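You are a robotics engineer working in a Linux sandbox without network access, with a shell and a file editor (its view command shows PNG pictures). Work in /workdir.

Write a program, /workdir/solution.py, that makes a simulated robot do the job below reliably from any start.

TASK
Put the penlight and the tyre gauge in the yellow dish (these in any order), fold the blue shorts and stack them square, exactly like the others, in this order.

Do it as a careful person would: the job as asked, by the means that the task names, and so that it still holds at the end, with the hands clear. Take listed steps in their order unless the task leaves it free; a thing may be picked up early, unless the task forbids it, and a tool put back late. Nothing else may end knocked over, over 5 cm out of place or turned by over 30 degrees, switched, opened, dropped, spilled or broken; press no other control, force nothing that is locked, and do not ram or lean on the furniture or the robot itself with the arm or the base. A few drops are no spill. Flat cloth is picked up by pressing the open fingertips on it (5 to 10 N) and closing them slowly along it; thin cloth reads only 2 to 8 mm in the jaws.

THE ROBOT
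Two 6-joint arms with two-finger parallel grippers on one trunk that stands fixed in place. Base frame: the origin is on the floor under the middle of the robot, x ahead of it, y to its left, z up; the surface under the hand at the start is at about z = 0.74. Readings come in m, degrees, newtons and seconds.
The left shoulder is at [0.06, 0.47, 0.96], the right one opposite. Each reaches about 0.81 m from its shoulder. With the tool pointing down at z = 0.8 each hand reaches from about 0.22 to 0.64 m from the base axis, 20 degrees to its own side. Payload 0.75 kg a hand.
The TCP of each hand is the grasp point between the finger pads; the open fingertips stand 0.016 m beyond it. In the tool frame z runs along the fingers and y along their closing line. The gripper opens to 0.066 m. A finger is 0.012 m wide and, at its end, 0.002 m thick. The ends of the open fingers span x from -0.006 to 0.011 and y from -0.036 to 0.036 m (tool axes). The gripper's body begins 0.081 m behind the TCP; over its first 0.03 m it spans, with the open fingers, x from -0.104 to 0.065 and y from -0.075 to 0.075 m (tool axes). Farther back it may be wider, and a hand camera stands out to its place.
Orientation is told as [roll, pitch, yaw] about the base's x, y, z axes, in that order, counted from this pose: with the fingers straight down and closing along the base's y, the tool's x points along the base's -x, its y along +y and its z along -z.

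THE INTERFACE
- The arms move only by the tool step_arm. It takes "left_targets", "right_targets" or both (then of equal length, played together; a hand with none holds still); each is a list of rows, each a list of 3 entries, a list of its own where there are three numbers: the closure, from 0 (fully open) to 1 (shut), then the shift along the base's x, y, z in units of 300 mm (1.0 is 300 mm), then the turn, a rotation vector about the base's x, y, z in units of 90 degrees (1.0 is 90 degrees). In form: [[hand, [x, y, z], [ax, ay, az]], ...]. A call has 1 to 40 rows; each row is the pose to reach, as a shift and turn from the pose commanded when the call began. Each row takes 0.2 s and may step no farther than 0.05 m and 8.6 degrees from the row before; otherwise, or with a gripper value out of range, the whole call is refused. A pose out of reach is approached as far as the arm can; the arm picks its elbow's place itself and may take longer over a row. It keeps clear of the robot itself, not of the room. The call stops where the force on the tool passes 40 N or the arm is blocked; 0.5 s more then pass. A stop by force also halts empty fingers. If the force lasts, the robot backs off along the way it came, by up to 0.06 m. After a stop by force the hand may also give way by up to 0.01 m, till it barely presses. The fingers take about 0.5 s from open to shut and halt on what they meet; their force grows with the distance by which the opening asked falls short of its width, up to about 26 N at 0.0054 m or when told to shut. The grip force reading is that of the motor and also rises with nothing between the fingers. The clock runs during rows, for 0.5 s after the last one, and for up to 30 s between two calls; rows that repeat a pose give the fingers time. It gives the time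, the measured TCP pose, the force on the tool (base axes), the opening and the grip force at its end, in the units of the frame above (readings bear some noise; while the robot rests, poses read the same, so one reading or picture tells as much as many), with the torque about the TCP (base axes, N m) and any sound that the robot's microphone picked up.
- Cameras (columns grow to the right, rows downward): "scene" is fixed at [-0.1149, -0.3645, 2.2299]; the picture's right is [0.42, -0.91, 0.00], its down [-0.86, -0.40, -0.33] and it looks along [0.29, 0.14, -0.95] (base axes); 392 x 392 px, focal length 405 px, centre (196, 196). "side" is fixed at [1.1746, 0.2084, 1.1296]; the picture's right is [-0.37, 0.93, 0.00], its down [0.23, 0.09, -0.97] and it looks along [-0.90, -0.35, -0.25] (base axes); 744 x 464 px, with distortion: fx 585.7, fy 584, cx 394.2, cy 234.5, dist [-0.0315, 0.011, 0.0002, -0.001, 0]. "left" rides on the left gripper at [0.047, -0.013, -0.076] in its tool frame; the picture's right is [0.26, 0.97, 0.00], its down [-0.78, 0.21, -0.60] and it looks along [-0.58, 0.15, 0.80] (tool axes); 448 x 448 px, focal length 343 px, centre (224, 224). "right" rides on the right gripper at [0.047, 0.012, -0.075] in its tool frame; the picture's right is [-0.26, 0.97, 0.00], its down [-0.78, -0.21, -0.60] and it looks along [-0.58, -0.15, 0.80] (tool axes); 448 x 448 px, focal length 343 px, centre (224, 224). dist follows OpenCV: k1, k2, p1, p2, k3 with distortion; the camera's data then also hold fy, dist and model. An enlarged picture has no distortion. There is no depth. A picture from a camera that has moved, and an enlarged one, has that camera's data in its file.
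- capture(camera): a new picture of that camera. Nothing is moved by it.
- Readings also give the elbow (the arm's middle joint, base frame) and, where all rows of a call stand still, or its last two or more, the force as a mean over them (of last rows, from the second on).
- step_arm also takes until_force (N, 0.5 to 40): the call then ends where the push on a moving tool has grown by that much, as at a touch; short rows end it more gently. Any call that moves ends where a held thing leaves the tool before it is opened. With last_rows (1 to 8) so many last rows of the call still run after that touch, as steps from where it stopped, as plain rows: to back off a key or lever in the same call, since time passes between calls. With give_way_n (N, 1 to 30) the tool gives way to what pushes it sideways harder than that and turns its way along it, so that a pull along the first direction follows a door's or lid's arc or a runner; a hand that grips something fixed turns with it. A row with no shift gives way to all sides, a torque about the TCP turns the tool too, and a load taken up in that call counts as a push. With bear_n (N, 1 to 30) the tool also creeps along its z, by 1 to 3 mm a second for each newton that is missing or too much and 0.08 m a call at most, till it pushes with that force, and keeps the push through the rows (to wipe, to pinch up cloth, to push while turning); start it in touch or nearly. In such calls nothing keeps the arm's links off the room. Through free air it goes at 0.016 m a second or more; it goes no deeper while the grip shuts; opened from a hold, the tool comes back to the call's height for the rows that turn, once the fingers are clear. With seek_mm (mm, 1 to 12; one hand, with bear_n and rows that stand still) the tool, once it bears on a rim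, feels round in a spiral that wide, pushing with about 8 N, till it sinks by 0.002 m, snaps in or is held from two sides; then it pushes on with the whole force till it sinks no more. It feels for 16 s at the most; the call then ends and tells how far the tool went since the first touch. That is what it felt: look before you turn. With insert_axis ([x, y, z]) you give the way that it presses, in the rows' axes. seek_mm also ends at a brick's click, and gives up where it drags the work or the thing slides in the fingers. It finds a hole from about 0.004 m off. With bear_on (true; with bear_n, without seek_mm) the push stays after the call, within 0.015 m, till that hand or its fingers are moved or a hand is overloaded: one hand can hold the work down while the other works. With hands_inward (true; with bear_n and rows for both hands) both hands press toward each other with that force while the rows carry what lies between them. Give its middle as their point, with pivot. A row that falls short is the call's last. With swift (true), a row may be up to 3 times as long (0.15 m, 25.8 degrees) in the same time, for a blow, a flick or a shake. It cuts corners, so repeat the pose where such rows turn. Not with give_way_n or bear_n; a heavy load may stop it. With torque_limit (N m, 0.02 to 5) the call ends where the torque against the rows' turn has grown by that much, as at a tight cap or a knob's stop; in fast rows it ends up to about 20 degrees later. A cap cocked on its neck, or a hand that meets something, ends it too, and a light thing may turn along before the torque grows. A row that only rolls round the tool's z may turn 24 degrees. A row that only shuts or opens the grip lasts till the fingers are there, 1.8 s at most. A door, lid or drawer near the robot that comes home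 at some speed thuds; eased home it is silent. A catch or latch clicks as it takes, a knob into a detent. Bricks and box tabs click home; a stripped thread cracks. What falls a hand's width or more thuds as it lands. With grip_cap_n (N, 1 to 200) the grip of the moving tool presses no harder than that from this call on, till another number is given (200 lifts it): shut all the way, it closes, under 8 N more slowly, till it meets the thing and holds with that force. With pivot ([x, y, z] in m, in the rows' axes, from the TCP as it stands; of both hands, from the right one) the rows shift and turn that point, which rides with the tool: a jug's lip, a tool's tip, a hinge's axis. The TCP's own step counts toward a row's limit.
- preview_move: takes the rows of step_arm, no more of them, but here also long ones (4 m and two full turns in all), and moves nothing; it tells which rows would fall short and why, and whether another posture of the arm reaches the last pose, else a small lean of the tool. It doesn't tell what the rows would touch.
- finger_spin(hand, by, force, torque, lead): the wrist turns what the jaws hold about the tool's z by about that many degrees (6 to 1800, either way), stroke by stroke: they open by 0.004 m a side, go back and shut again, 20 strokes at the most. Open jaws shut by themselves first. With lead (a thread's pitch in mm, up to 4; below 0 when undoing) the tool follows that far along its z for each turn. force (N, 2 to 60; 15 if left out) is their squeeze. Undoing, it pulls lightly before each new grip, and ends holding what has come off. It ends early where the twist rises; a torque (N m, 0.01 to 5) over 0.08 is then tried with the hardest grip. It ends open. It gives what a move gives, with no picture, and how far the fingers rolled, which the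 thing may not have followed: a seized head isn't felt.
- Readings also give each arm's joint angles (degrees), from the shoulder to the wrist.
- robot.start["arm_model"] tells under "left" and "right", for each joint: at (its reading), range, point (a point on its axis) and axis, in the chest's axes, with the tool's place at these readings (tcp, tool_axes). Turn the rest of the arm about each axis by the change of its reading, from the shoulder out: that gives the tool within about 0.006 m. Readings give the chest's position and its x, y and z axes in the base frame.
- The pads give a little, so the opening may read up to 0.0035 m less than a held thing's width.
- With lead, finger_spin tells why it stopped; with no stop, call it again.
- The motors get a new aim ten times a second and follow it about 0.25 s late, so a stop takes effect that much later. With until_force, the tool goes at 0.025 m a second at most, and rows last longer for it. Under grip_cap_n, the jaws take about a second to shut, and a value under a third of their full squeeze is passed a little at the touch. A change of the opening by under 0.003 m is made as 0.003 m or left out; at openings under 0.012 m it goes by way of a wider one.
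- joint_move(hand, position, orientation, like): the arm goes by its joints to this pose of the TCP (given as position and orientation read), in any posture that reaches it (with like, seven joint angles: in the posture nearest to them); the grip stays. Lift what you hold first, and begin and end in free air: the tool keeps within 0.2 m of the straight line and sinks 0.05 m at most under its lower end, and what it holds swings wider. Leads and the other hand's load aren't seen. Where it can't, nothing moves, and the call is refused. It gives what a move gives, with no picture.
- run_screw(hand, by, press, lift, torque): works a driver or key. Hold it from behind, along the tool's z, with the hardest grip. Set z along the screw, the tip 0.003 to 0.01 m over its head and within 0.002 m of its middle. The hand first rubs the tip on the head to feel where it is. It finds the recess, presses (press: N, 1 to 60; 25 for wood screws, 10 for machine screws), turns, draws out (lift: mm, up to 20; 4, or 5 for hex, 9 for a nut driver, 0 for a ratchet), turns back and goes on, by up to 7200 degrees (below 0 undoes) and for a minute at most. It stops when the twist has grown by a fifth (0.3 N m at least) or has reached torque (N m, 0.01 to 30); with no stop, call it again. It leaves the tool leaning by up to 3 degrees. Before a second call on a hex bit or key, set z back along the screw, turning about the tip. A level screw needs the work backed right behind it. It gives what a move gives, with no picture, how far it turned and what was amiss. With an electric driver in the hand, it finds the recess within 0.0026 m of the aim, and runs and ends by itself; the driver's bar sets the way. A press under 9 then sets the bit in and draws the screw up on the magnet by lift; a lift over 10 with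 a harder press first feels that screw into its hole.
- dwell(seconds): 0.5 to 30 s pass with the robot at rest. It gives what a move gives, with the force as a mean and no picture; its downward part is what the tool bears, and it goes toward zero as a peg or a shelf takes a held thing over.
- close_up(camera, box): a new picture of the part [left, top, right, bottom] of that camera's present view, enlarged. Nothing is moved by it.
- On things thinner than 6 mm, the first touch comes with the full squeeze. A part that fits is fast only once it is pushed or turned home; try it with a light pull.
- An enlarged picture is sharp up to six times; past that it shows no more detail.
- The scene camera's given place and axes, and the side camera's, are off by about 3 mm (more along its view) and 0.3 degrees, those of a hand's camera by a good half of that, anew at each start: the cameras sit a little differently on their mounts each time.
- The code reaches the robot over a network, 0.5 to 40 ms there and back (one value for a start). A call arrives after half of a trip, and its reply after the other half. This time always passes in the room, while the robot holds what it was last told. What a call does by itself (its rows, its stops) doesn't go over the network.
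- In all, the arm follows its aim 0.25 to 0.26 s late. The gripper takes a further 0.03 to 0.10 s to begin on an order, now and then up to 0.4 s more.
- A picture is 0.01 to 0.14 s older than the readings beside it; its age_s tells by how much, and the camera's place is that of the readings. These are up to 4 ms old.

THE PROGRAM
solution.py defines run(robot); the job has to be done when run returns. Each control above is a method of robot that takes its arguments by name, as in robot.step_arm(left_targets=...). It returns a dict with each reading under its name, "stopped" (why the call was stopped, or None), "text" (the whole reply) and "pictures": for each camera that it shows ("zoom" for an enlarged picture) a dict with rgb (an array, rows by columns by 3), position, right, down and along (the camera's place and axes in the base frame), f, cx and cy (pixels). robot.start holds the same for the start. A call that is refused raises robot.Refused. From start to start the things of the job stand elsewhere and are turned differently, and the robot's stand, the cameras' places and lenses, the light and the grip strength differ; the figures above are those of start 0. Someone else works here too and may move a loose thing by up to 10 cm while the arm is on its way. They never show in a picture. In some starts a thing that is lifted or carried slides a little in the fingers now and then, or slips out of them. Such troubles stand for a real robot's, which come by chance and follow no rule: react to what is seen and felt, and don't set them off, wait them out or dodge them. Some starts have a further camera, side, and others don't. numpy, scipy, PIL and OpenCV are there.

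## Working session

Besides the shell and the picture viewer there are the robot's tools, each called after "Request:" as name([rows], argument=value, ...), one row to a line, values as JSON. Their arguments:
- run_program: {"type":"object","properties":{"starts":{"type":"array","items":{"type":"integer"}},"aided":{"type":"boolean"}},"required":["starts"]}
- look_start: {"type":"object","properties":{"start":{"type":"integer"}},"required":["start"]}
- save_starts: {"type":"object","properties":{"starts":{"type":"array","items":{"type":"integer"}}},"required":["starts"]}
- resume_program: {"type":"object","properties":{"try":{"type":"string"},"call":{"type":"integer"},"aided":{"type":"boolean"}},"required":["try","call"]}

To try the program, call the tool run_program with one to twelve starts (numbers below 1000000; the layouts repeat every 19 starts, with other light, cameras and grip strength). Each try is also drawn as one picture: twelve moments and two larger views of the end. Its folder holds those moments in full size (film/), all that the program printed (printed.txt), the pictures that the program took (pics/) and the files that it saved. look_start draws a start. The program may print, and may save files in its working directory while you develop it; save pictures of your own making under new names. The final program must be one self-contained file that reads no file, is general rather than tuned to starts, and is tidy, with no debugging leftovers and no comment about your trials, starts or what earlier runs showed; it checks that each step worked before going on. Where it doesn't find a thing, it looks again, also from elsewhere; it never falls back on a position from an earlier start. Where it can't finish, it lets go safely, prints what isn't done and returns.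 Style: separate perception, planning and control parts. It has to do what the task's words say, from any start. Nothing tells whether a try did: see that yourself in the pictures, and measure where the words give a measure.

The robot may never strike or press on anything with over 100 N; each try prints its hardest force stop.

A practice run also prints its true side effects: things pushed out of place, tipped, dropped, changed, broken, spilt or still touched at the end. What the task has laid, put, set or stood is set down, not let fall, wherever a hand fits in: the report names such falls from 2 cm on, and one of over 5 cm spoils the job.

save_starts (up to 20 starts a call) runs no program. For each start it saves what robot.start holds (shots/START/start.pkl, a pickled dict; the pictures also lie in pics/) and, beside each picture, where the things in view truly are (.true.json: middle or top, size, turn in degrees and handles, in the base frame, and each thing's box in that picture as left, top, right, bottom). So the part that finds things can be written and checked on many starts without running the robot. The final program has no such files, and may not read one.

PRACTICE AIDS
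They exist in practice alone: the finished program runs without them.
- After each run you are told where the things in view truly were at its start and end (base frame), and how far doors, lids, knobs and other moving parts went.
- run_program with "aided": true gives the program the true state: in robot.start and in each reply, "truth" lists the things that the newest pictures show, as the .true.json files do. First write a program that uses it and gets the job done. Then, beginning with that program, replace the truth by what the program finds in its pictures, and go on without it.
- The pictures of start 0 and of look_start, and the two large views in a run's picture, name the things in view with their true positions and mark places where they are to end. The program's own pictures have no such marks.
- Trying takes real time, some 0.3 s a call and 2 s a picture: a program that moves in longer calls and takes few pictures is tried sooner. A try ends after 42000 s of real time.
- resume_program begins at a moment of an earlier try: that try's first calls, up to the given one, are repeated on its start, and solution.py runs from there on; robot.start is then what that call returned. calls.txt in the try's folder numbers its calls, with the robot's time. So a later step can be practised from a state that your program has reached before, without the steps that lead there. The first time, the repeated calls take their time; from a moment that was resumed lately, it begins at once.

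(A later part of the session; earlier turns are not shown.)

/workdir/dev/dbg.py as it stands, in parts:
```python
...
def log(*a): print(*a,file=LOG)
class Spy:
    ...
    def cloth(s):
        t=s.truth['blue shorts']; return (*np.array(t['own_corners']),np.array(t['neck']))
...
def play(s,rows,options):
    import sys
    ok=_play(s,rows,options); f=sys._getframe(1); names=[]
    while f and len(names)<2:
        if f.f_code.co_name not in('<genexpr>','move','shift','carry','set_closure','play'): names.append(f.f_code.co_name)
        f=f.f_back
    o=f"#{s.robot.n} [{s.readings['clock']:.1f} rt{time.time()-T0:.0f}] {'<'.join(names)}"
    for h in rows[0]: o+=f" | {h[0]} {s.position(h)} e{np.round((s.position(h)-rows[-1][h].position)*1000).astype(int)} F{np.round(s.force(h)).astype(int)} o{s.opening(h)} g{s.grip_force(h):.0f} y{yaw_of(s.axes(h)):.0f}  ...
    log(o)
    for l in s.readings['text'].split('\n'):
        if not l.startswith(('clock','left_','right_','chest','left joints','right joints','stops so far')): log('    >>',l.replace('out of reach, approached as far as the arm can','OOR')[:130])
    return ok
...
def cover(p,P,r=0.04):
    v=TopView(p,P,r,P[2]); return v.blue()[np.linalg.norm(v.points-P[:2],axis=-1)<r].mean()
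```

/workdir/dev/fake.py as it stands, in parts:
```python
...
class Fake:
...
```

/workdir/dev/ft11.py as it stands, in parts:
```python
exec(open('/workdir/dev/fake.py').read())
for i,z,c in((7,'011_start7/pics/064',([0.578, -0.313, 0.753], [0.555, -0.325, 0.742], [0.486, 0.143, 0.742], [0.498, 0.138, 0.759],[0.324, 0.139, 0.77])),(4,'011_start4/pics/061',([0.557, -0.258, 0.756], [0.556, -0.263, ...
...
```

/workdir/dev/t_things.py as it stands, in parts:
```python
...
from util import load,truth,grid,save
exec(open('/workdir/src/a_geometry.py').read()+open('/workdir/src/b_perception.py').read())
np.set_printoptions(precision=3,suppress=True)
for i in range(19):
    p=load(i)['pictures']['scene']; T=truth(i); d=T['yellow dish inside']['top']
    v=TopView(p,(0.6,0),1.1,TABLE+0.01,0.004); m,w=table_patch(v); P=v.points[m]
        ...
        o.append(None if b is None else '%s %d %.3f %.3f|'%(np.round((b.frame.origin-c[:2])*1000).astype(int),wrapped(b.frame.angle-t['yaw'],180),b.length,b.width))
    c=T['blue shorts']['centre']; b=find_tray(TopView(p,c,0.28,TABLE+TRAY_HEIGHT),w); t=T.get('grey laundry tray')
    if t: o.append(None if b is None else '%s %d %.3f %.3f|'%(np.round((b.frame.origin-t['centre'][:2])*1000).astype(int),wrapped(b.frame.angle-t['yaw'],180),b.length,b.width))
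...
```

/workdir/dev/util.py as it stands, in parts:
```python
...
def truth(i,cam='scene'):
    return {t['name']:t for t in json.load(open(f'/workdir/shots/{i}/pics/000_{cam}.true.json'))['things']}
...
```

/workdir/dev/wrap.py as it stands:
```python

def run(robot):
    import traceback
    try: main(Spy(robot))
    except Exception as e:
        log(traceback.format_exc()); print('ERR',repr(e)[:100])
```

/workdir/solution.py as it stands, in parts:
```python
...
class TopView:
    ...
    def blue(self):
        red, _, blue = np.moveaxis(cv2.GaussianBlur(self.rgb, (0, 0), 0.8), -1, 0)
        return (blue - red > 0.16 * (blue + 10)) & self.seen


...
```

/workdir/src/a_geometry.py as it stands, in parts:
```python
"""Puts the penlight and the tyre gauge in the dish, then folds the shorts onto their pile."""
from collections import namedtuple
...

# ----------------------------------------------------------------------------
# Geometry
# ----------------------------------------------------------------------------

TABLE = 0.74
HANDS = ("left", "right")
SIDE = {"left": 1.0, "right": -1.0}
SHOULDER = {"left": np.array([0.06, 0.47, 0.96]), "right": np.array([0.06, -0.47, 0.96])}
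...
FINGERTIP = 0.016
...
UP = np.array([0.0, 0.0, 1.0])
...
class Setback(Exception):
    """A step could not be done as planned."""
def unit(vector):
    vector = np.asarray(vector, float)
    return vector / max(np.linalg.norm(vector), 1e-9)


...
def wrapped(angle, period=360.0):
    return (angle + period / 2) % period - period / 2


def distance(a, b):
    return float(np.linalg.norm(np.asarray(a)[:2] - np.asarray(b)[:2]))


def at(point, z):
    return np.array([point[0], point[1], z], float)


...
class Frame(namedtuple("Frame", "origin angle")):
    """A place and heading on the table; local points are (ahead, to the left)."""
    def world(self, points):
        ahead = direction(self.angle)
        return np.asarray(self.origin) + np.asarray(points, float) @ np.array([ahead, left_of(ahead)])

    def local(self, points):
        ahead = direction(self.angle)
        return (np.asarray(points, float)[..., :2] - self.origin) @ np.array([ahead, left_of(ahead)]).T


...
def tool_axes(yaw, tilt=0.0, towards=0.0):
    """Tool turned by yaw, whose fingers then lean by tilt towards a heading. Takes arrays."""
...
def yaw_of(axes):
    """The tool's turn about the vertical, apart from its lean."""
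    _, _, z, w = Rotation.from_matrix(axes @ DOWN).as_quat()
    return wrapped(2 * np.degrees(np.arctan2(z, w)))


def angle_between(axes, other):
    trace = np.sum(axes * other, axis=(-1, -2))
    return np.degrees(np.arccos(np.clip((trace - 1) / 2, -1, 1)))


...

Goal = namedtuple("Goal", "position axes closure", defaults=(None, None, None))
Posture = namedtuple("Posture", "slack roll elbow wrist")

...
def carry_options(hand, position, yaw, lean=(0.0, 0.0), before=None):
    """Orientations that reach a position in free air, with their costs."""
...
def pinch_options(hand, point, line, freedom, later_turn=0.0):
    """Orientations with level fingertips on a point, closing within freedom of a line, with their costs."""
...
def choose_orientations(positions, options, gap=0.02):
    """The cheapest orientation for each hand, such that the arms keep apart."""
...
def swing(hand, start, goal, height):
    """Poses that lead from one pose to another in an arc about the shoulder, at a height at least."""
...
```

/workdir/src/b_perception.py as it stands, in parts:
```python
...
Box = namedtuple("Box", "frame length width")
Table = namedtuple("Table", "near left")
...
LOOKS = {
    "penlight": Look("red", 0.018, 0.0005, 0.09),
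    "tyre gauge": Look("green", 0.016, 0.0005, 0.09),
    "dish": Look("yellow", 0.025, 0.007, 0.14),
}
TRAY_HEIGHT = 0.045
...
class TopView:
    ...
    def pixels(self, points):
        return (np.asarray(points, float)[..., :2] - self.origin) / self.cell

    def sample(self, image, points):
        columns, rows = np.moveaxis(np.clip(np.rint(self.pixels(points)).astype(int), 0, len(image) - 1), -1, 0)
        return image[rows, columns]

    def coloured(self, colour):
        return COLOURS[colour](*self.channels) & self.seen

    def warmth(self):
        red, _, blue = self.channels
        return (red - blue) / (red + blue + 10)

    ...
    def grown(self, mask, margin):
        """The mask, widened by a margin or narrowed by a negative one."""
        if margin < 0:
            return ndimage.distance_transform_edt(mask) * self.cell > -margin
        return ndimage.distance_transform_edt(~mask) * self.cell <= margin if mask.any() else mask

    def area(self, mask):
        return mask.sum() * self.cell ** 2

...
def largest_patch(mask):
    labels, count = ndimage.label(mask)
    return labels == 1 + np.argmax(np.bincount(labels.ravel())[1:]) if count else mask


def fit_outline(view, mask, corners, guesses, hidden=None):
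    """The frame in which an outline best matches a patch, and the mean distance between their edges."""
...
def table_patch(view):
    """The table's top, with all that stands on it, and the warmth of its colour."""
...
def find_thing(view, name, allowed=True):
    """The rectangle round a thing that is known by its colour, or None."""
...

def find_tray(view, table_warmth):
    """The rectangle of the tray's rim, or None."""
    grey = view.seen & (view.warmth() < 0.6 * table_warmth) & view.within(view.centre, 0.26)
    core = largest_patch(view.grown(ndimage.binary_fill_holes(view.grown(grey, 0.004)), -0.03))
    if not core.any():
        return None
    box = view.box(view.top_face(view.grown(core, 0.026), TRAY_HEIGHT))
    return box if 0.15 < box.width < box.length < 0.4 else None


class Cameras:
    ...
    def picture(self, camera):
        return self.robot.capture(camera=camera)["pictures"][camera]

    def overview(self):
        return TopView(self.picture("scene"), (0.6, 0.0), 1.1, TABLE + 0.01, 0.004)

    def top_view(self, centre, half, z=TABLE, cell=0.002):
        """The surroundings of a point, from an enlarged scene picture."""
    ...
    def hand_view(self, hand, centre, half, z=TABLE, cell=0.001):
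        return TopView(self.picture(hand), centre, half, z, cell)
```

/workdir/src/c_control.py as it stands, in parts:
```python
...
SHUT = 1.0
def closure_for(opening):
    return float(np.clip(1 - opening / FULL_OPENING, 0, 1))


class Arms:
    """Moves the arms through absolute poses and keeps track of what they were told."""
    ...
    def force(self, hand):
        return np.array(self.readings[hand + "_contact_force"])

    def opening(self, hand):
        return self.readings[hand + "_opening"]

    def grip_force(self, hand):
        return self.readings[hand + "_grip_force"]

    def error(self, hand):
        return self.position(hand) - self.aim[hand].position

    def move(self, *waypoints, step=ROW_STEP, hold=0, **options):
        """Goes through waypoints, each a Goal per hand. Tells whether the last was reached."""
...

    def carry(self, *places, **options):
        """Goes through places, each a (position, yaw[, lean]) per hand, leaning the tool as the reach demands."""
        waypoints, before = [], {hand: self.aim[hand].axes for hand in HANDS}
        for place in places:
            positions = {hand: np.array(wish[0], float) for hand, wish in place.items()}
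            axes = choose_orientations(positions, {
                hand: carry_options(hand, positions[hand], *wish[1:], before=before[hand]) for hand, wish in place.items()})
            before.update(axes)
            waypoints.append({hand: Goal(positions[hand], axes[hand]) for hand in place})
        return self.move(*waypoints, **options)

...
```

```bash
cd /workdir && python3 - <<'EOF'
s=open('src/c_control.py').read()
a=s.index('    def carry(self'); 
head=s[:a].replace('Goal = namedtuple("Goal", "position axes closure", defaults=(None, None, None))\n','')
head=head.replace('''
# ----------------------------------------------------------------------------
# Control''','''

# ----------------------------------------------------------------------------
# Control''')
tail='''    def orient(self, positions, options):
        """Picks orientations for some hands that keep them clear of each other and of a hand that holds still."""
        still = {hand: self.aim[hand] for hand in HANDS if hand not in options}
        return choose_orientations({**positions, **{hand: aim.position for hand, aim in still.items()}},
                                   {**options, **{hand: (aim.axes[None], np.zeros(1)) for hand, aim in still.items()}})

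    def carry(self, *places, **options):
        """Goes through places, each a (position, yaw[, lean]) per hand, leaning the tool as the reach demands."""
        waypoints, before = [], {hand: self.aim[hand].axes for hand in HANDS}
        for place in places:
            positions = {hand: np.array(wish[0], float) for hand, wish in place.items()}
            before = self.orient(positions, {
                hand: carry_options(hand, positions[hand], *wish[1:], before=before[hand]) for hand, wish in place.items()})
            waypoints.append({hand: Goal(positions[hand], before[hand]) for hand in place})
        return self.move(*waypoints, **options)

    def travel(self, goals, height=TABLE + 0.16):
        """Takes hands to poses by way of free air."""
        if all(distance(self.aim[hand].position, goal.position) < 0.07
               and angle_between(self.aim[hand].axes, goal.axes) < 60 for hand, goal in goals.items()):
            return self.move(goals)
        ways = {hand: swing(hand, self.aim[hand], goal, height) for hand, goal in goals.items()}
        return self.move(*(dict(zip(ways, poses)) for poses in zip(*ways.values())))

    def settle(self, positions, tolerance=0.003, **options):
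        """Brings the measured tool positions, not only the commanded ones, to these."""
        for _ in range(3):
            offsets = {hand: position - self.position(hand) for hand, position in positions.items()}
            if max(map(np.linalg.norm, offsets.values())) < tolerance:
                break
            if not self.shift(offsets, **options):
                return False
        return True

    def shift(self, offsets, closure=None, **options):
        return self.move({hand: Goal(self.aim[hand].position + offset, None, closure)
                          for hand, offset in offsets.items()}, **options)

    def set_closure(self, hands, *closures, **options):
        return self.move(*({hand: Goal(closure=closure) for hand in hands} for closure in closures), **options)

    def withdraw(self, hands, height=0.07):
        """Draws the hands back along their fingers."""
        return self.shift({hand: -height * self.aim[hand].axes[:, 2] + 0.02 * UP for hand in hands})

    def park(self, hands=HANDS):
        """Swings empty hands out of the scene camera's view of the table."""
        places = {hand: SHOULDER[hand] + (0.05, 0.26 * SIDE[hand], 0.04) for hand in hands}
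        goals = {hand: Goal(place, tool_axes(45.0 * SIDE[hand])) for hand, place in places.items()
                 if distance(self.aim[hand].position, place) > 0.03}
        if goals:
            self.travel(goals)


Pinch = namedtuple("Pinch", "point line opening freedom", defaults=(0.045, 40))


class Hands:
    """Takes hold of things and of cloth, and lets them go."""

    PRESS = 9.0
    GRIP = 28.0

    def __init__(self, arms):
        self.arms = arms
        self.yaw_offset = {}

    def hover(self, pinches, later_turn=0.0, height=0.04, setback=0.0):
        """Brings the fingers over the points, closing along the lines."""
        arms = self.arms
        axes = arms.orient({hand: pinch.point + FINGERTIP * UP for hand, pinch in pinches.items()}, {
            hand: pinch_options(hand, pinch.point, pinch.line, pinch.freedom, later_turn) for hand, pinch in pinches.items()})
        goals = {}
        for hand, pinch in pinches.items():
            self.yaw_offset[hand] = wrapped(yaw_of(axes[hand]) - pinch.line)
            position = pinch.point + height * UP + axes[hand] @ (setback, 0, -FINGERTIP)
            goals[hand] = Goal(position, axes[hand], None if pinch.opening is None else closure_for(pinch.opening))
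        return arms.travel(goals)

    def tool_place(self, hand, point):
        """Where the tool stands when its fingertips are at a point."""
        return point - FINGERTIP * self.arms.axes(hand)[:, 2]

    def lower(self, hand, point, clear=0.035):
        """Takes the fingertips to a point, from straight above."""
        place = self.tool_place(hand, point)
        return self.arms.settle({hand: place + clear * UP}) and self.arms.settle({hand: place}, step=0.015)

    def shut(self, hands):
        if not self.arms.set_closure(hands, SHUT, grip_cap_n=self.GRIP):
            self.arms.set_closure(hands, SHUT)

    def let_go(self, hand, margin=0.008):
        """Opens just enough to free a thing and rises off it."""
        self.arms.set_closure([hand], closure_for(self.arms.opening(hand) + margin))
        self.arms.withdraw([hand])

    def press(self, points):
        """Presses the fingertips on the cloth."""
        arms = self.arms
        stiffness = {hand: np.interp(distance(point, SHOULDER[hand]), [0.35, 0.5, 0.7], [1800, 1200, 550])
                     for hand, point in points.items()}
        aim = {hand: self.tool_place(hand, point) - arms.error(hand) * [0.7, 0.7, 0] - self.PRESS / stiffness[hand] * UP
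               for hand, point in points.items()}
        arms.move({hand: Goal(aim[hand] + 0.018 * UP) for hand in aim}, {hand: Goal(aim[hand]) for hand in aim}, step=0.02)
        for _ in range(3):
            missing = {hand: self.PRESS + 1 - arms.force(hand)[2] for hand in aim}
            if max(missing.values()) < 4:
                break
            arms.shift({hand: -np.clip(missing[hand] / stiffness[hand], 0, 0.015) * UP for hand in aim})

    def pinch(self, points):
        """Gathers cloth under the hovering fingers and tells whether every hand holds some."""
        self.press(points)
        self.shut(points)
        self.arms.move({hand: Goal(self.tool_place(hand, point) + 0.025 * UP) for hand, point in points.items()}, step=0.02)
        self.tighten(points)
        return all(map(self.holds_cloth, points))

    def holds_cloth(self, hand):
        return 0.001 < self.arms.opening(hand) < 0.025

    def holds_thing(self, hand):
        return 0.012 < self.arms.opening(hand) < 0.036

    def tighten(self, hands):
        weak = [hand for hand in hands if self.holds_cloth(hand) and self.arms.grip_force(hand) < 15]
        if weak:
            self.arms.set_closure(weak, 0.95, SHUT)

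    def span(self):
        return float(np.linalg.norm(self.arms.position("left") - self.arms.position("right")))

    def stretch(self, longest, pull=7.5):
        """Moves the hands apart until the cloth is taut, and gives the span."""
        arms = self.arms
        while self.span() < longest:
            apart = unit(arms.position("left") - arms.position("right"))
            if (arms.force("right") - arms.force("left")) @ apart / 2 > pull:
                break
            if not arms.shift({hand: 0.012 * SIDE[hand] * apart for hand in HANDS}):
                break
        return self.span()

    def release(self, hands, opening=0.045):
        self.arms.set_closure(hands, closure_for(opening))
        self.arms.withdraw(hands, 0.06)
'''
open('src/c_control.py','w').write(head+tail)
EOF
cat > src/d_things.py <<'EOF'


# ----------------------------------------------------------------------------
# The job: finding things, and the rigid ones
# ----------------------------------------------------------------------------

class Workplace:
    """The robot at the table, and where things were last seen."""

    def __init__(self, robot):
        self.arms = Arms(robot)
        self.hands = Hands(self.arms)
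        self.arms.park()
        self.cameras = Cameras(robot)
        self.survey = self.cameras.overview()
        self.top, self.warmth = table_patch(self.survey)
        corners = self.survey.points[self.top]
        self.table = Table(near=np.percentile(corners[:, 0], 0.2) + 0.005, left=np.percentile(corners[:, 1], 99.8))
        self.last_seen = {}

    def on_table(self, view):
        return self.survey.sample(self.top, view.points)

    def look_for(self, name):
        """Finds a small thing: where it was last, then all over the table, then from the hands."""
        self.arms.park()
        z = TABLE + LOOKS[name].height
        patch = largest_patch(self.survey.coloured(LOOKS[name].colour) & self.top)
        hint = self.last_seen.get(name, self.survey.points[patch].mean(axis=0) if patch.any() else None)
        tiles = [(self.table.near + x, self.table.left - y) for x in (0.22, 0.6) for y in (0.3, 0.7, 1.1)]
        for centre, half in [(hint, 0.16)] * (hint is not None) + [(tile, 0.3) for tile in tiles]:
            view = self.cameras.top_view(centre, half, z)
            box = find_thing(view, name, self.on_table(view))
            if box and np.abs(box.frame.origin - view.centre).max() > half - box.length:
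                box = find_thing(self.cameras.top_view(box.frame.origin, 0.16, z), name)
            if box:
                self.last_seen[name] = box.frame.origin
                return box
        return self.search_by_hand(name, tiles[:3])

    def search_by_hand(self, name, places):
        for place in places:
            hand = "left" if place[1] > 0 else "right"
            position = at((0.22, place[1]), TABLE + 0.36)
            self.arms.travel({hand: Goal(position, tool_axes(0.0, 10.0, 180.0))})
            view = self.cameras.hand_view(hand, place, 0.3, TABLE + LOOKS[name].height, 0.002)
            box = find_thing(view, name, self.on_table(view))
            self.arms.park()
            if box:
                return box
        raise Setback(f"the {name} is not to be seen")

    def look_at_tray(self):
        self.arms.park()
        for _ in range(2):
            view = self.cameras.overview()
            grey = view.grown(self.top & view.seen & (view.warmth() < 0.6 * self.warmth), -0.04)
            grey = largest_patch(grey & (view.points[..., 1] > self.table.left - 0.6))
            if grey.any():
                view = self.cameras.top_view(view.points[grey].mean(axis=0), 0.27, TABLE + TRAY_HEIGHT)
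                box = find_tray(view, self.warmth)
                if box:
                    return box
        raise Setback("the tray is not to be seen")


class Tidier:
    """Puts the small things in the dish and shifts the tray."""

    GRASP_HEIGHT = TABLE + 0.004
    CARRY_HEIGHT = TABLE + 0.05

    def __init__(self, workplace):
        self.workplace = workplace
        self.arms, self.hands, self.cameras = workplace.arms, workplace.hands, workplace.cameras

    def put_in_dish(self, name, other):
        """Works on until the thing is seen in the dish; the left hand passes on what the right cannot reach."""
        for _ in range(7):
            thing, dish, neighbour = map(self.workplace.look_for, (name, "dish", other))
            if lies_in(thing, dish):
                return
            tray = self.workplace.look_at_tray()
            hand = picking_hand(thing)
            if not self.pick_up(hand, name, thing.frame):
                continue
            if hand == "left":
                self.set_down(hand, relay_place(self.workplace.table, tray, neighbour), tray)
            else:
                self.lay_in(dish, place_in_dish(dish, neighbour), tray)
            self.workplace.last_seen[name] = self.arms.position(hand)[:2]
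        raise Setback(f"the {name} does not get into the dish")

    def pick_up(self, hand, name, frame):
        for _ in range(3):
            self.hands.hover({hand: Pinch(at(frame.origin, TABLE), frame.angle + 90, 0.052, 0)}, height=0.06, setback=0.025)
            seen = find_thing(self.cameras.hand_view(hand, frame.origin, 0.16, TABLE + LOOKS[name].height), name)
            if seen is None:
                return False
            moved = distance(seen.frame.origin, frame.origin) > 0.022 or abs(wrapped(seen.frame.angle - frame.angle, 180)) > 12
            frame = seen.frame
            if not moved:
                break
        if self.hands.lower(hand, at(frame.origin, self.GRASP_HEIGHT)):
            self.hands.shut([hand])
            if self.hands.holds_thing(hand):
                self.arms.shift({hand: 0.05 * UP}, step=0.025)
                if self.hands.holds_thing(hand):
                    return True
        self.hands.let_go(hand)
        return False

    def carry(self, hand, frame, tray):
        """Carries the held thing low over the table to a place, and tells whether it is still held."""
        arms = self.arms
        point = at(frame.origin, self.CARRY_HEIGHT)
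        axes = arms.orient({hand: point}, {hand: pinch_options(hand, point, frame.angle + 90, 0)})[hand]
        goal = Goal(point - FINGERTIP * axes[:, 2], axes)
        way = swing(hand, arms.aim[hand], goal, goal.position[2])
        if any(touches(tray, pose.position, 0.05) for pose in way[:-2]):
            way = swing(hand, arms.aim[hand], goal, goal.position[2] + 0.1)
        if arms.move(*({hand: pose} for pose in way)) and self.hands.holds_thing(hand):
            return True
        if self.hands.holds_thing(hand):
            self.hands.lower(hand, at(arms.position(hand), self.GRASP_HEIGHT))
        self.hands.let_go(hand)
        return False

    def set_down(self, hand, frame, tray):
        if self.carry(hand, frame, tray):
            self.hands.lower(hand, at(frame.origin, self.GRASP_HEIGHT + 0.002))
            self.hands.let_go(hand, 0.025)

    def lay_in(self, dish, offset, tray):
        for _ in range(3):
            if not self.carry("right", Frame(dish.frame.world(offset), dish.frame.angle), tray):
                return
            view = self.cameras.hand_view("right", dish.frame.origin, 0.2, TABLE + LOOKS["dish"].height)
            frame = refind_dish(view, dish, self.arms.position("right"), self.arms.axes("right"))
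            if frame is None:
                frame = self.glance_at_dish(dish, tray)
            moved = distance(frame.origin, dish.frame.origin) > 0.025
            dish = dish._replace(frame=frame)
            if not moved:
                break
        self.hands.lower("right", at(dish.frame.world(offset), self.GRASP_HEIGHT + 0.009), 0.03)
        self.hands.let_go("right")

    def glance_at_dish(self, dish, tray):
        """Takes the held thing aside, so that the scene camera sees the dish."""
        self.carry("right", Frame(dish.frame.origin + (0.0, 0.3), dish.frame.angle), tray)
        seen = find_thing(self.cameras.top_view(dish.frame.origin, 0.25, TABLE + LOOKS["dish"].height), "dish")
        if seen is None:
            raise Setback("the dish is not to be seen")
        return Frame(seen.frame.origin, dish.frame.angle + wrapped(seen.frame.angle - dish.frame.angle, 180))

    def slide_tray(self, goal):
        """Slides the tray to a place by its left wall."""
        for _ in range(3):
            tray = self.workplace.look_at_tray()
            if distance(tray.frame.origin, goal) < 0.025:
                return
            wall = at(tray.frame.world((0, tray.width / 2)), TABLE + TRAY_HEIGHT - 0.018)
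            self.hands.hover({"left": Pinch(wall, tray.frame.angle + 90, 0.036, 0)}, height=0.06)
            self.cameras.picture("left")
            if self.hands.lower("left", wall):
                self.hands.shut(["left"])
                if self.arms.opening("left") > 0.0008:
                    self.arms.shift({"left": at(goal - tray.frame.origin, 0.003)}, step=0.025)
            self.hands.let_go("left", 0.025)
        raise Setback("the tray does not slide to its place")
EOF
cat > src/a_plans.py <<'EOF'


# ----------------------------------------------------------------------------
# Planning: places for the rigid things
# ----------------------------------------------------------------------------

def touches(box, point, margin):
    return bool((np.abs(box.frame.local(point)) < np.array([box.length, box.width]) / 2 + margin).all())


def lies_in(thing, dish):
    ends = thing.frame.world([(-thing.length / 2, 0), (thing.length / 2, 0)])
    return all(touches(dish, end, -0.014) for end in ends)


def picking_hand(thing):
    return "right" if distance(thing.frame.origin, SHOULDER["right"]) < 0.595 else "left"


def relay_place(table, tray, neighbour):
    """A free place near the table's edge that both hands reach."""
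    places = [np.array([max(table.near + x, 0.27), y]) for x in (0.06, 0.09, 0.12) for y in np.arange(-0.1, 0.06, 0.02)]

    def cost(place):
        crowding = 0.3 * (touches(tray, place, 0.06) + touches(neighbour, place, 0.06))
        return max(distance(place, SHOULDER["left"]), distance(place, SHOULDER["right"]) + 0.02) + crowding

    return Frame(min(places, key=cost), 90.0)


def place_in_dish(dish, neighbour):
    """Where a thing goes in the dish's frame: beside its neighbour, if that lies there."""
    side = np.sign(dish.frame.local(neighbour.frame.origin)[1]) if lies_in(neighbour, dish) else 1.0
    return np.array([0.0, -0.017 * side])
EOF
cat >> src/b_perception.py <<'EOF'
EOF
python3 - <<'EOF'
s=open('/workdir/src/b_perception.py').read()
s=s.replace('''def find_tray(view''','''def rectangle(length, width):
    return np.array([(-1, -1), (1, -1), (1, 1), (-1, 1)]) * (length / 2, width / 2)


def behind_gripper(view, position, axes, half_length, half_width):
    """What a held thing and the dark fingers hide from a hand camera."""
    corners = [position + axes @ (x, y, z) for x, y in rectangle(2 * half_length, 2 * half_width) for z in (-0.01, 0.02)]
    rays = np.array(corners) - view.eye
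    points = view.eye + rays * (view.z - view.eye[2]) / np.minimum(rays[:, 2:], -1e-3)
    hull = cv2.convexHull(np.clip(view.pixels(points), -1e4, 1e4).astype(np.int32))
    held = cv2.fillConvexPoly(np.zeros(view.seen.shape, np.uint8), hull, 1) > 0
    return held | view.grown(view.coloured("black"), 0.003)


def refind_dish(view, dish, position, axes):
    """The dish's frame from the hand that holds a thing over it, or None."""
    hidden = behind_gripper(view, position, axes, 0.052, 0.015)
    yellow = view.coloured("yellow") & ~hidden
    if view.area(yellow) < 0.002:
        return None
    mask = view.grown(view.grown(yellow, 0.016), -0.016)
    frame, misfit = fit_outline(view, mask, rectangle(dish.length - 0.003, dish.width - 0.003), [dish.frame], hidden)
    return frame if misfit < 0.004 and abs(wrapped(frame.angle - dish.frame.angle)) < 15 else None


def find_tray(view''')
open('/workdir/src/b_perception.py','w').write(s)
EOF
cat > dev/mk.sh <<'EOF'
#!/bin/bash
cd /workdir; cat src/a_geometry.py src/a_plans.py src/b_*.py src/c_control.py src/d_*.py dev/dbg.py dev/ids.py dev/$1 dev/wrap.py > solution.py; python3 -m py_compile solution.py
EOF
cat > dev/e12.py <<'EOF'
def main(r):
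    w=Workplace(r); t=Tidier(w); log('TABLE',w.table,w.warmth)
    tray=w.look_at_tray(); w.cameras.top_view(tray.frame.origin,0.2); log('TRAY',tray)
    t.put_in_dish('penlight','tyre gauge'); t.put_in_dish('tyre gauge','penlight')
    if tray.frame.origin[1]<0.33:
        t.slide_tray(np.array([tray.frame.origin[0],min(w.table.left-0.14,0.42)])); w.cameras.overview(); t.slide_tray(tray.frame.origin)
EOF
python3 - <<'EOF'
s=open('/workdir/dev/dbg.py').read()
s=s.replace("v.blue()","v.coloured('blue')").replace("'set_closure','play')","'set_closure','play','travel','settle')")
s+='''
def _show(v):
    if isinstance(v,Box): return f'Box({_show(v.frame)} {v.length:.3f}x{v.width:.3f})'
    if isinstance(v,Frame): return f'F({np.asarray(v.origin)} {v.angle:.1f})'
    if isinstance(v,tuple): return '('+', '.join(map(_show,v))+')'
    if isinstance(v,float): return f'{v:.3f}'
    if isinstance(v,np.ndarray) and v.size>12: return 'arr'
    return str(v)
def spy_on(*names):
    for n in names:
        def w(*a,_f=globals()[n],_n=n,**k):
            v=_f(*a,**k); log('   =',_n,*[x for x in a if isinstance(x,str)],_show(v)); return v
        globals()[n]=w
spy_on('find_thing','refind_dish','find_tray')
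'''
open('/workdir/dev/dbg.py','w').write(s)
EOF
dev/mk.sh e12.py; cat > dev/ft12.py <<'EOF'
exec(open('/workdir/dev/fake.py').read())
Fake.dwell=lambda s,**k:s.r
for i in range(19):
    f=Fake(i); r=Spy(f); log('=====',i); T=truth(i); w=Workplace(r); t=Tidier(w)
    box=lambda n:Box(Frame(np.array(T[n].get('centre',T[n].get('top'))[:2]),T[n]['yaw']),*T[n]['size'][:2])
    tray=box('grey laundry tray') if 'grey laundry tray' in T else Box(Frame(np.array([.65,.45]),0),.3,.23)
    try:
      for n,o in (('penlight','tyre gauge'),('tyre gauge','penlight')):
        b=box(n); find_thing=lambda *a:b; refind_dish=lambda v,d,*a:d.frame; Hands.holds_thing=lambda s,h:True
        h=picking_hand(b); t.pick_up(h,n,b.frame)
        if h=='left':
            p=relay_place(w.table,tray,box(o)); t.set_down(h,p,tray); w.arms.park(); b=b._replace(frame=p); assert picking_hand(b)=='right',p; t.pick_up('right',n,p)
        t.lay_in(box('yellow dish inside'),np.array([0,0.017]),tray); w.arms.park()
    except Exception as e: print(i,repr(e))
    print(i,round(f.t))
EOF
python3 dev/ft12.py | tr '\n' ';'; grep -B1 "BAD\|=====" /tmp/fk/log.txt | grep -B1 BAD | cut -c1-150 | head -40
```

```text
0 84;1 83;2 88;3 86;4 84;5 85;6 84;7 86;8 85;9 84;10 86;11 87;12 84;13 87;14 86;15 85;16 85;17 87;18 87;<string>:894: RuntimeWarning: invalid value encountered in arccos
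```

Request:
run_program(starts=[19,22,25,33,36,37,21,26,30,32,20,28], aided=true)

```text
start 19: the program ran to its end; ended at 122 s after 113 calls; force stops 0; side effects: none; picture: runs/019_start19/film.png
truly, at the start (base frame, m): penlight middle [0.282, 0.1, 0.751], turned -90.0 degrees; yellow dish inside top [0.32, -0.67, 0.744], turned -90.0 degrees; tyre gauge middle [0.343, 0.278, 0.749], turned -22.0 degrees; blue shorts middle [0.521, 0.103, 0.777], its own corners (two of the hem, then the upper outer ends) [[0.509, 0.058, 0.745], [0.639, 0.064, 0.745], [0.64, 0.168, 0.75], [0.493, 0.197, 0.746]], the middle of its top edge [0.597, 0.122, 0.745], 18% lying open; grey laundry tray middle [0.542, 0.109, 0.762], turned -1.0 degrees
truly, at the end (base frame, m): penlight middle [0.299, -0.678, 0.755], turned -90.0 degrees; yellow dish inside top [0.32, -0.67, 0.744], turned -90.0 degrees; tyre gauge middle [0.334, -0.653, 0.753], turned 92.0 degrees; blue shorts middle [0.519, 0.316, 0.777], its own corners (two of the hem, then the upper outer ends) [[0.507, 0.272, 0.745], [0.639, 0.275, 0.745], [0.64, 0.38, 0.75], [0.494, 0.412, 0.746]], the middle of its top edge [0.596, 0.333, 0.745], 18% lying open; yellow dish middle [0.32, -0.67, 0.752], turned -90.0 degrees
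ERR Setback('the tray is not to be seen')

start 22: the program ran to its end; ended at 143 s after 131 calls; force stops 0; side effects: none; picture: runs/019_start22/film.png
truly, at the start (base frame, m): penlight middle [0.283, 0.304, 0.751], turned 177.0 degrees; yellow dish inside top [0.27, -0.52, 0.744], turned -90.0 degrees; tyre gauge middle [0.39, 0.041, 0.749], turned -26.0 degrees; blue shorts middle [0.49, 0.247, 0.777], its own corners (two of the hem, then the upper outer ends) [[0.488, 0.2, 0.745], [0.614, 0.232, 0.745], [0.594, 0.335, 0.75], [0.444, 0.333, 0.746]], the middle of its top edge [0.561, 0.28, 0.745], 18% lying open; grey laundry tray middle [0.509, 0.257, 0.762], turned 10.0 degrees
truly, at the end (base frame, m): penlight middle [0.254, -0.514, 0.755], turned 88.0 degrees; yellow dish inside top [0.27, -0.52, 0.744], turned -90.0 degrees; tyre gauge middle [0.287, -0.514, 0.753], turned 89.0 degrees; blue shorts middle [0.484, 0.251, 0.777], its own corners (two of the hem, then the upper outer ends) [[0.479, 0.205, 0.745], [0.609, 0.23, 0.745], [0.593, 0.333, 0.75], [0.444, 0.34, 0.746]], the middle of its top edge [0.557, 0.28, 0.745], 18% lying open; yellow dish middle [0.27, -0.52, 0.752], turned -90.0 degrees

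start 25: the program ran to its end; ended at 137 s after 125 calls; force stops 0; side effects: none; picture: runs/019_start25/film.png
truly, at the start (base frame, m): penlight middle [0.247, 0.429, 0.751], turned -25.0 degrees; yellow dish inside top [0.27, -0.52, 0.744], turned -90.0 degrees; tyre gauge middle [0.256, 0.14, 0.749], turned 108.0 degrees; blue shorts middle [0.465, 0.263, 0.777], its own corners (two of the hem, then the upper outer ends) [[0.455, 0.218, 0.745], [0.585, 0.229, 0.745], [0.582, 0.334, 0.75], [0.433, 0.356, 0.746]], the middle of its top edge [0.54, 0.285, 0.745], 18% lying open; grey laundry tray middle [0.486, 0.27, 0.762], turned 1.0 degrees
truly, at the end (base frame, m): penlight middle [0.244, -0.527, 0.755], turned -90.0 degrees; yellow dish inside top [0.268, -0.52, 0.744], turned -90.0 degrees; tyre gauge middle [0.284, -0.526, 0.753], turned -90.0 degrees; blue shorts middle [0.454, 0.276, 0.777], its own corners (two of the hem, then the upper outer ends) [[0.438, 0.234, 0.745], [0.572, 0.225, 0.745], [0.581, 0.328, 0.75], [0.438, 0.374, 0.746]], the middle of its top edge [0.533, 0.285, 0.745], 18% lying open; yellow dish middle [0.268, -0.52, 0.752], turned -90.0 degrees

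start 33: the program ran to its end; ended at 149 s after 131 calls; force stops 1, the hardest at 44 N; side effects: none; picture: runs/019_start33/film.png
truly, at the start (base frame, m): penlight middle [0.311, 0.447, 0.751], turned -97.0 degrees; yellow dish inside top [0.32, -0.57, 0.744], turned -90.0 degrees; tyre gauge middle [0.282, 0.133, 0.749], turned 89.0 degrees; blue shorts middle [0.481, 0.196, 0.777], its own corners (two of the hem, then the upper outer ends) [[0.486, 0.15, 0.745], [0.606, 0.201, 0.745], [0.57, 0.299, 0.75], [0.422, 0.274, 0.746]], the middle of its top edge [0.546, 0.24, 0.745], 18% lying open; grey laundry tray middle [0.498, 0.209, 0.762], turned 19.0 degrees
truly, at the end (base frame, m): penlight middle [0.302, -0.564, 0.755], turned 92.0 degrees; yellow dish inside top [0.32, -0.57, 0.744], turned -90.0 degrees; tyre gauge middle [0.336, -0.577, 0.753], turned -86.0 degrees; blue shorts middle [0.466, 0.403, 0.777], its own corners (two of the hem, then the upper outer ends) [[0.468, 0.356, 0.745], [0.592, 0.4, 0.745], [0.562, 0.5, 0.75], [0.412, 0.485, 0.746]], the middle of its top edge [0.534, 0.442, 0.745], 18% lying open; grey laundry tray middle [0.484, 0.415, 0.762], turned 15.0 degrees; yellow dish middle [0.32, -0.57, 0.752], turned -90.0 degrees
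ERR Setback('the tray does not slide to its place')

start 36: the program ran to its end; ended at 161 s after 145 calls; force stops 0; side effects: none; picture: runs/019_start36/film.png
truly, at the start (base frame, m): penlight middle [0.333, 0.387, 0.751], turned -26.0 degrees; yellow dish inside top [0.32, -0.57, 0.744], turned -90.0 degrees; tyre gauge middle [0.339, 0.176, 0.749], turned -144.0 degrees; blue shorts middle [0.539, 0.219, 0.777], its own corners (two of the hem, then the upper outer ends) [[0.53, 0.173, 0.745], [0.66, 0.187, 0.745], [0.655, 0.291, 0.75], [0.506, 0.311, 0.746]], the middle of its top edge [0.614, 0.242, 0.745], 18% lying open; grey laundry tray middle [0.56, 0.226, 0.762], turned 2.0 degrees
truly, at the end (base frame, m): penlight middle [0.299, -0.579, 0.755], turned -86.0 degrees; yellow dish inside top [0.32, -0.57, 0.744], turned -90.0 degrees; tyre gauge middle [0.336, -0.567, 0.753], turned 96.0 degrees; blue shorts middle [0.544, 0.407, 0.777], its own corners (two of the hem, then the upper outer ends) [[0.538, 0.361, 0.745], [0.668, 0.384, 0.745], [0.655, 0.487, 0.75], [0.505, 0.498, 0.746]], the middle of its top edge [0.618, 0.435, 0.745], 18% lying open; yellow dish middle [0.32, -0.57, 0.752], turned -90.0 degrees
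ERR Setback('the tray is not to be seen')

start 37: the program ran to its end; ended at 138 s after 126 calls; force stops 0; side effects: none; picture: runs/019_start37/film.png
truly, at the start (base frame, m): penlight middle [0.245, 0.14, 0.751], turned 156.0 degrees; yellow dish inside top [0.27, -0.62, 0.744], turned -90.0 degrees; tyre gauge middle [0.244, 0.372, 0.749], turned 61.0 degrees; blue shorts middle [0.448, 0.265, 0.777], its own corners (two of the hem, then the upper outer ends) [[0.432, 0.221, 0.745], [0.563, 0.217, 0.745], [0.572, 0.321, 0.75], [0.427, 0.361, 0.746]], the middle of its top edge [0.525, 0.278, 0.745], 18% lying open; grey laundry tray middle [0.469, 0.269, 0.762], turned -6.0 degrees
truly, at the end (base frame, m): penlight middle [0.251, -0.604, 0.755], turned 98.0 degrees; yellow dish inside top [0.27, -0.62, 0.744], turned -90.0 degrees; tyre gauge middle [0.286, -0.606, 0.753], turned 95.0 degrees; blue shorts middle [0.441, 0.379, 0.777], its own corners (two of the hem, then the upper outer ends) [[0.423, 0.337, 0.745], [0.557, 0.325, 0.745], [0.57, 0.428, 0.75], [0.429, 0.477, 0.746]], the middle of its top edge [0.52, 0.386, 0.745], 18% lying open; yellow dish middle [0.27, -0.62, 0.752], turned -90.0 degrees
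ERR Setback('the tray is not to be seen')

start 21: the program ran to its end; ended at 113 s after 102 calls; force stops 0; side effects: none; picture: runs/019_start21/film.png
truly, at the start (base frame, m): penlight middle [0.461, 0.478, 0.751], turned 80.0 degrees; yellow dish inside top [0.42, -0.37, 0.744], turned -90.0 degrees; tyre gauge middle [0.399, 0.481, 0.749], turned -108.0 degrees; blue shorts middle [0.644, 0.415, 0.777], its own corners (two of the hem, then the upper outer ends) [[0.632, 0.37, 0.745], [0.762, 0.375, 0.745], [0.764, 0.48, 0.75], [0.617, 0.51, 0.746]], the middle of its top edge [0.72, 0.434, 0.745], 18% lying open
truly, at the end (base frame, m): penlight middle [0.398, -0.38, 0.755], turned -92.0 degrees; yellow dish inside top [0.42, -0.37, 0.744], turned -90.0 degrees; tyre gauge middle [0.431, -0.363, 0.753], turned 84.0 degrees; blue shorts middle [0.644, 0.415, 0.777], its own corners (two of the hem, then the upper outer ends) [[0.632, 0.37, 0.745], [0.762, 0.375, 0.745], [0.764, 0.48, 0.75], [0.617, 0.51, 0.746]], the middle of its top edge [0.72, 0.434, 0.745], 18% lying open

start 26: the program ran to its end; ended at 147 s after 129 calls; force stops 0; side effects: none; picture: runs/019_start26/film.png
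truly, at the start (base frame, m): penlight middle [0.384, 0.471, 0.751], turned -126.0 degrees; yellow dish inside top [0.37, -0.52, 0.744], turned -90.0 degrees; tyre gauge middle [0.381, 0.287, 0.749], turned 149.0 degrees; blue shorts middle [0.6, 0.296, 0.777], its own corners (two of the hem, then the upper outer ends) [[0.58, 0.254, 0.745], [0.709, 0.236, 0.745], [0.73, 0.338, 0.75], [0.59, 0.394, 0.746]], the middle of its top edge [0.678, 0.3, 0.745], 18% lying open; grey laundry tray middle [0.621, 0.298, 0.762], turned -12.0 degrees
truly, at the end (base frame, m): penlight middle [0.349, -0.512, 0.755], turned 86.0 degrees; yellow dish inside top [0.37, -0.52, 0.744], turned -90.0 degrees; tyre gauge middle [0.382, -0.538, 0.753], turned -87.0 degrees; blue shorts middle [0.591, 0.299, 0.777], its own corners (two of the hem, then the upper outer ends) [[0.568, 0.258, 0.745], [0.699, 0.232, 0.745], [0.725, 0.333, 0.75], [0.589, 0.397, 0.746]], the middle of its top edge [0.67, 0.297, 0.745], 18% lying open; yellow dish middle [0.37, -0.52, 0.752], turned -90.0 degrees

start 30: the program ran to its end; ended at 51 s after 45 calls; force stops 0; side effects: shorts torch is still touched; picture: runs/019_start30/film.png
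truly, at the start (base frame, m): penlight middle [0.296, 0.329, 0.751], turned 124.0 degrees; yellow dish inside top [0.27, -0.57, 0.744], turned -90.0 degrees; tyre gauge middle [0.268, 0.089, 0.749], turned -159.0 degrees; blue shorts middle [0.495, 0.303, 0.777], its own corners (two of the hem, then the upper outer ends) [[0.477, 0.26, 0.745], [0.607, 0.248, 0.745], [0.622, 0.352, 0.75], [0.48, 0.4, 0.746]], the middle of its top edge [0.573, 0.311, 0.745], 18% lying open; grey laundry tray middle [0.516, 0.306, 0.762], turned -9.0 degrees
truly, at the end (base frame, m): penlight middle [0.284, -0.27, 0.808], turned 98.0 degrees; tyre gauge middle [0.268, 0.089, 0.749], turned -159.0 degrees; blue shorts middle [0.495, 0.303, 0.777], its own corners (two of the hem, then the upper outer ends) [[0.477, 0.26, 0.745], [0.607, 0.248, 0.745], [0.622, 0.352, 0.75], [0.48, 0.4, 0.746]], the middle of its top edge [0.573, 0.311, 0.745], 18% lying open; yellow dish middle [0.27, -0.57, 0.752], turned -90.0 degrees; folded blue shorts middle [0.507, -0.545, 0.764], turned -108.0 degrees; folded blue shorts middle [0.51, -0.532, 0.748], turned -110.0 degrees
ERR Setback('the dish is not to be seen')

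start 32: the program ran to its end; ended at 124 s after 115 calls; force stops 0; side effects: none; picture: runs/019_start32/film.png
truly, at the start (base frame, m): penlight middle [0.425, 0.517, 0.751], turned -106.0 degrees; yellow dish inside top [0.42, -0.37, 0.744], turned -90.0 degrees; tyre gauge middle [0.37, 0.393, 0.749], turned 66.0 degrees; blue shorts middle [0.624, 0.47, 0.777], its own corners (two of the hem, then the upper outer ends) [[0.609, 0.426, 0.745], [0.74, 0.422, 0.745], [0.748, 0.526, 0.75], [0.603, 0.566, 0.746]], the middle of its top edge [0.701, 0.483, 0.745], 18% lying open
truly, at the end (base frame, m): penlight middle [0.396, -0.361, 0.755], turned 95.0 degrees; yellow dish inside top [0.42, -0.37, 0.744], turned -90.0 degrees; tyre gauge middle [0.43, -0.374, 0.753], turned -89.0 degrees; blue shorts middle [0.624, 0.47, 0.777], its own corners (two of the hem, then the upper outer ends) [[0.609, 0.426, 0.745], [0.74, 0.422, 0.745], [0.748, 0.526, 0.75], [0.603, 0.566, 0.746]], the middle of its top edge [0.701, 0.483, 0.745], 18% lying open

start 20: the program ran to its end; ended at 104 s after 98 calls; force stops 0; side effects: none; picture: runs/019_start20/film.png
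truly, at the start (base frame, m): penlight middle [0.301, 0.319, 0.751], turned 115.0 degrees; yellow dish inside top [0.27, -0.32, 0.744], turned -90.0 degrees; tyre gauge middle [0.29, 0.574, 0.749], turned 156.0 degrees; blue shorts middle [0.513, 0.505, 0.777], its own corners (two of the hem, then the upper outer ends) [[0.5, 0.46, 0.745], [0.63, 0.462, 0.745], [0.635, 0.566, 0.75], [0.488, 0.6, 0.746]], the middle of its top edge [0.589, 0.521, 0.745], 18% lying open; grey laundry tray middle [0.534, 0.51, 0.762], turned -3.0 degrees; yellow dish middle [0.27, -0.32, 0.752], turned -90.0 degrees; folded blue shorts middle [0.534, -0.274, 0.764], turned -92.0 degrees; folded blue shorts middle [0.525, -0.272, 0.748], turned -95.0 degrees
truly, at the end (base frame, m): penlight middle [0.252, -0.315, 0.755], turned 83.0 degrees; yellow dish inside top [0.27, -0.32, 0.744], turned -90.0 degrees; tyre gauge middle [0.284, -0.317, 0.753], turned 85.0 degrees; blue shorts middle [0.513, 0.505, 0.777], its own corners (two of the hem, then the upper outer ends) [[0.5, 0.46, 0.745], [0.63, 0.462, 0.745], [0.635, 0.566, 0.75], [0.488, 0.6, 0.746]], the middle of its top edge [0.589, 0.521, 0.745], 18% lying open

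start 28: the program ran to its end; ended at 108 s after 101 calls; force stops 0; side effects: none; picture: runs/019_start28/film.png
truly, at the start (base frame, m): penlight middle [0.248, 0.442, 0.751], turned -69.0 degrees; yellow dish inside top [0.27, -0.42, 0.744], turned -90.0 degrees; tyre gauge middle [0.27, 0.209, 0.749], turned -80.0 degrees; blue shorts middle [0.475, 0.473, 0.777], its own corners (two of the hem, then the upper outer ends) [[0.458, 0.43, 0.745], [0.588, 0.419, 0.745], [0.603, 0.522, 0.75], [0.46, 0.57, 0.746]], the middle of its top edge [0.553, 0.482, 0.745], 18% lying open; grey laundry tray middle [0.497, 0.476, 0.762], turned -9.0 degrees
truly, at the end (base frame, m): penlight middle [0.254, -0.425, 0.755], turned -86.0 degrees; yellow dish inside top [0.27, -0.42, 0.744], turned -90.0 degrees; tyre gauge middle [0.287, -0.416, 0.753], turned -90.0 degrees; blue shorts middle [0.475, 0.473, 0.777], its own corners (two of the hem, then the upper outer ends) [[0.458, 0.43, 0.745], [0.588, 0.419, 0.745], [0.603, 0.522, 0.75], [0.46, 0.57, 0.746]], the middle of its top edge [0.553, 0.482, 0.745], 18% lying open; yellow dish middle [0.27, -0.42, 0.752], turned -90.0 degrees
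```

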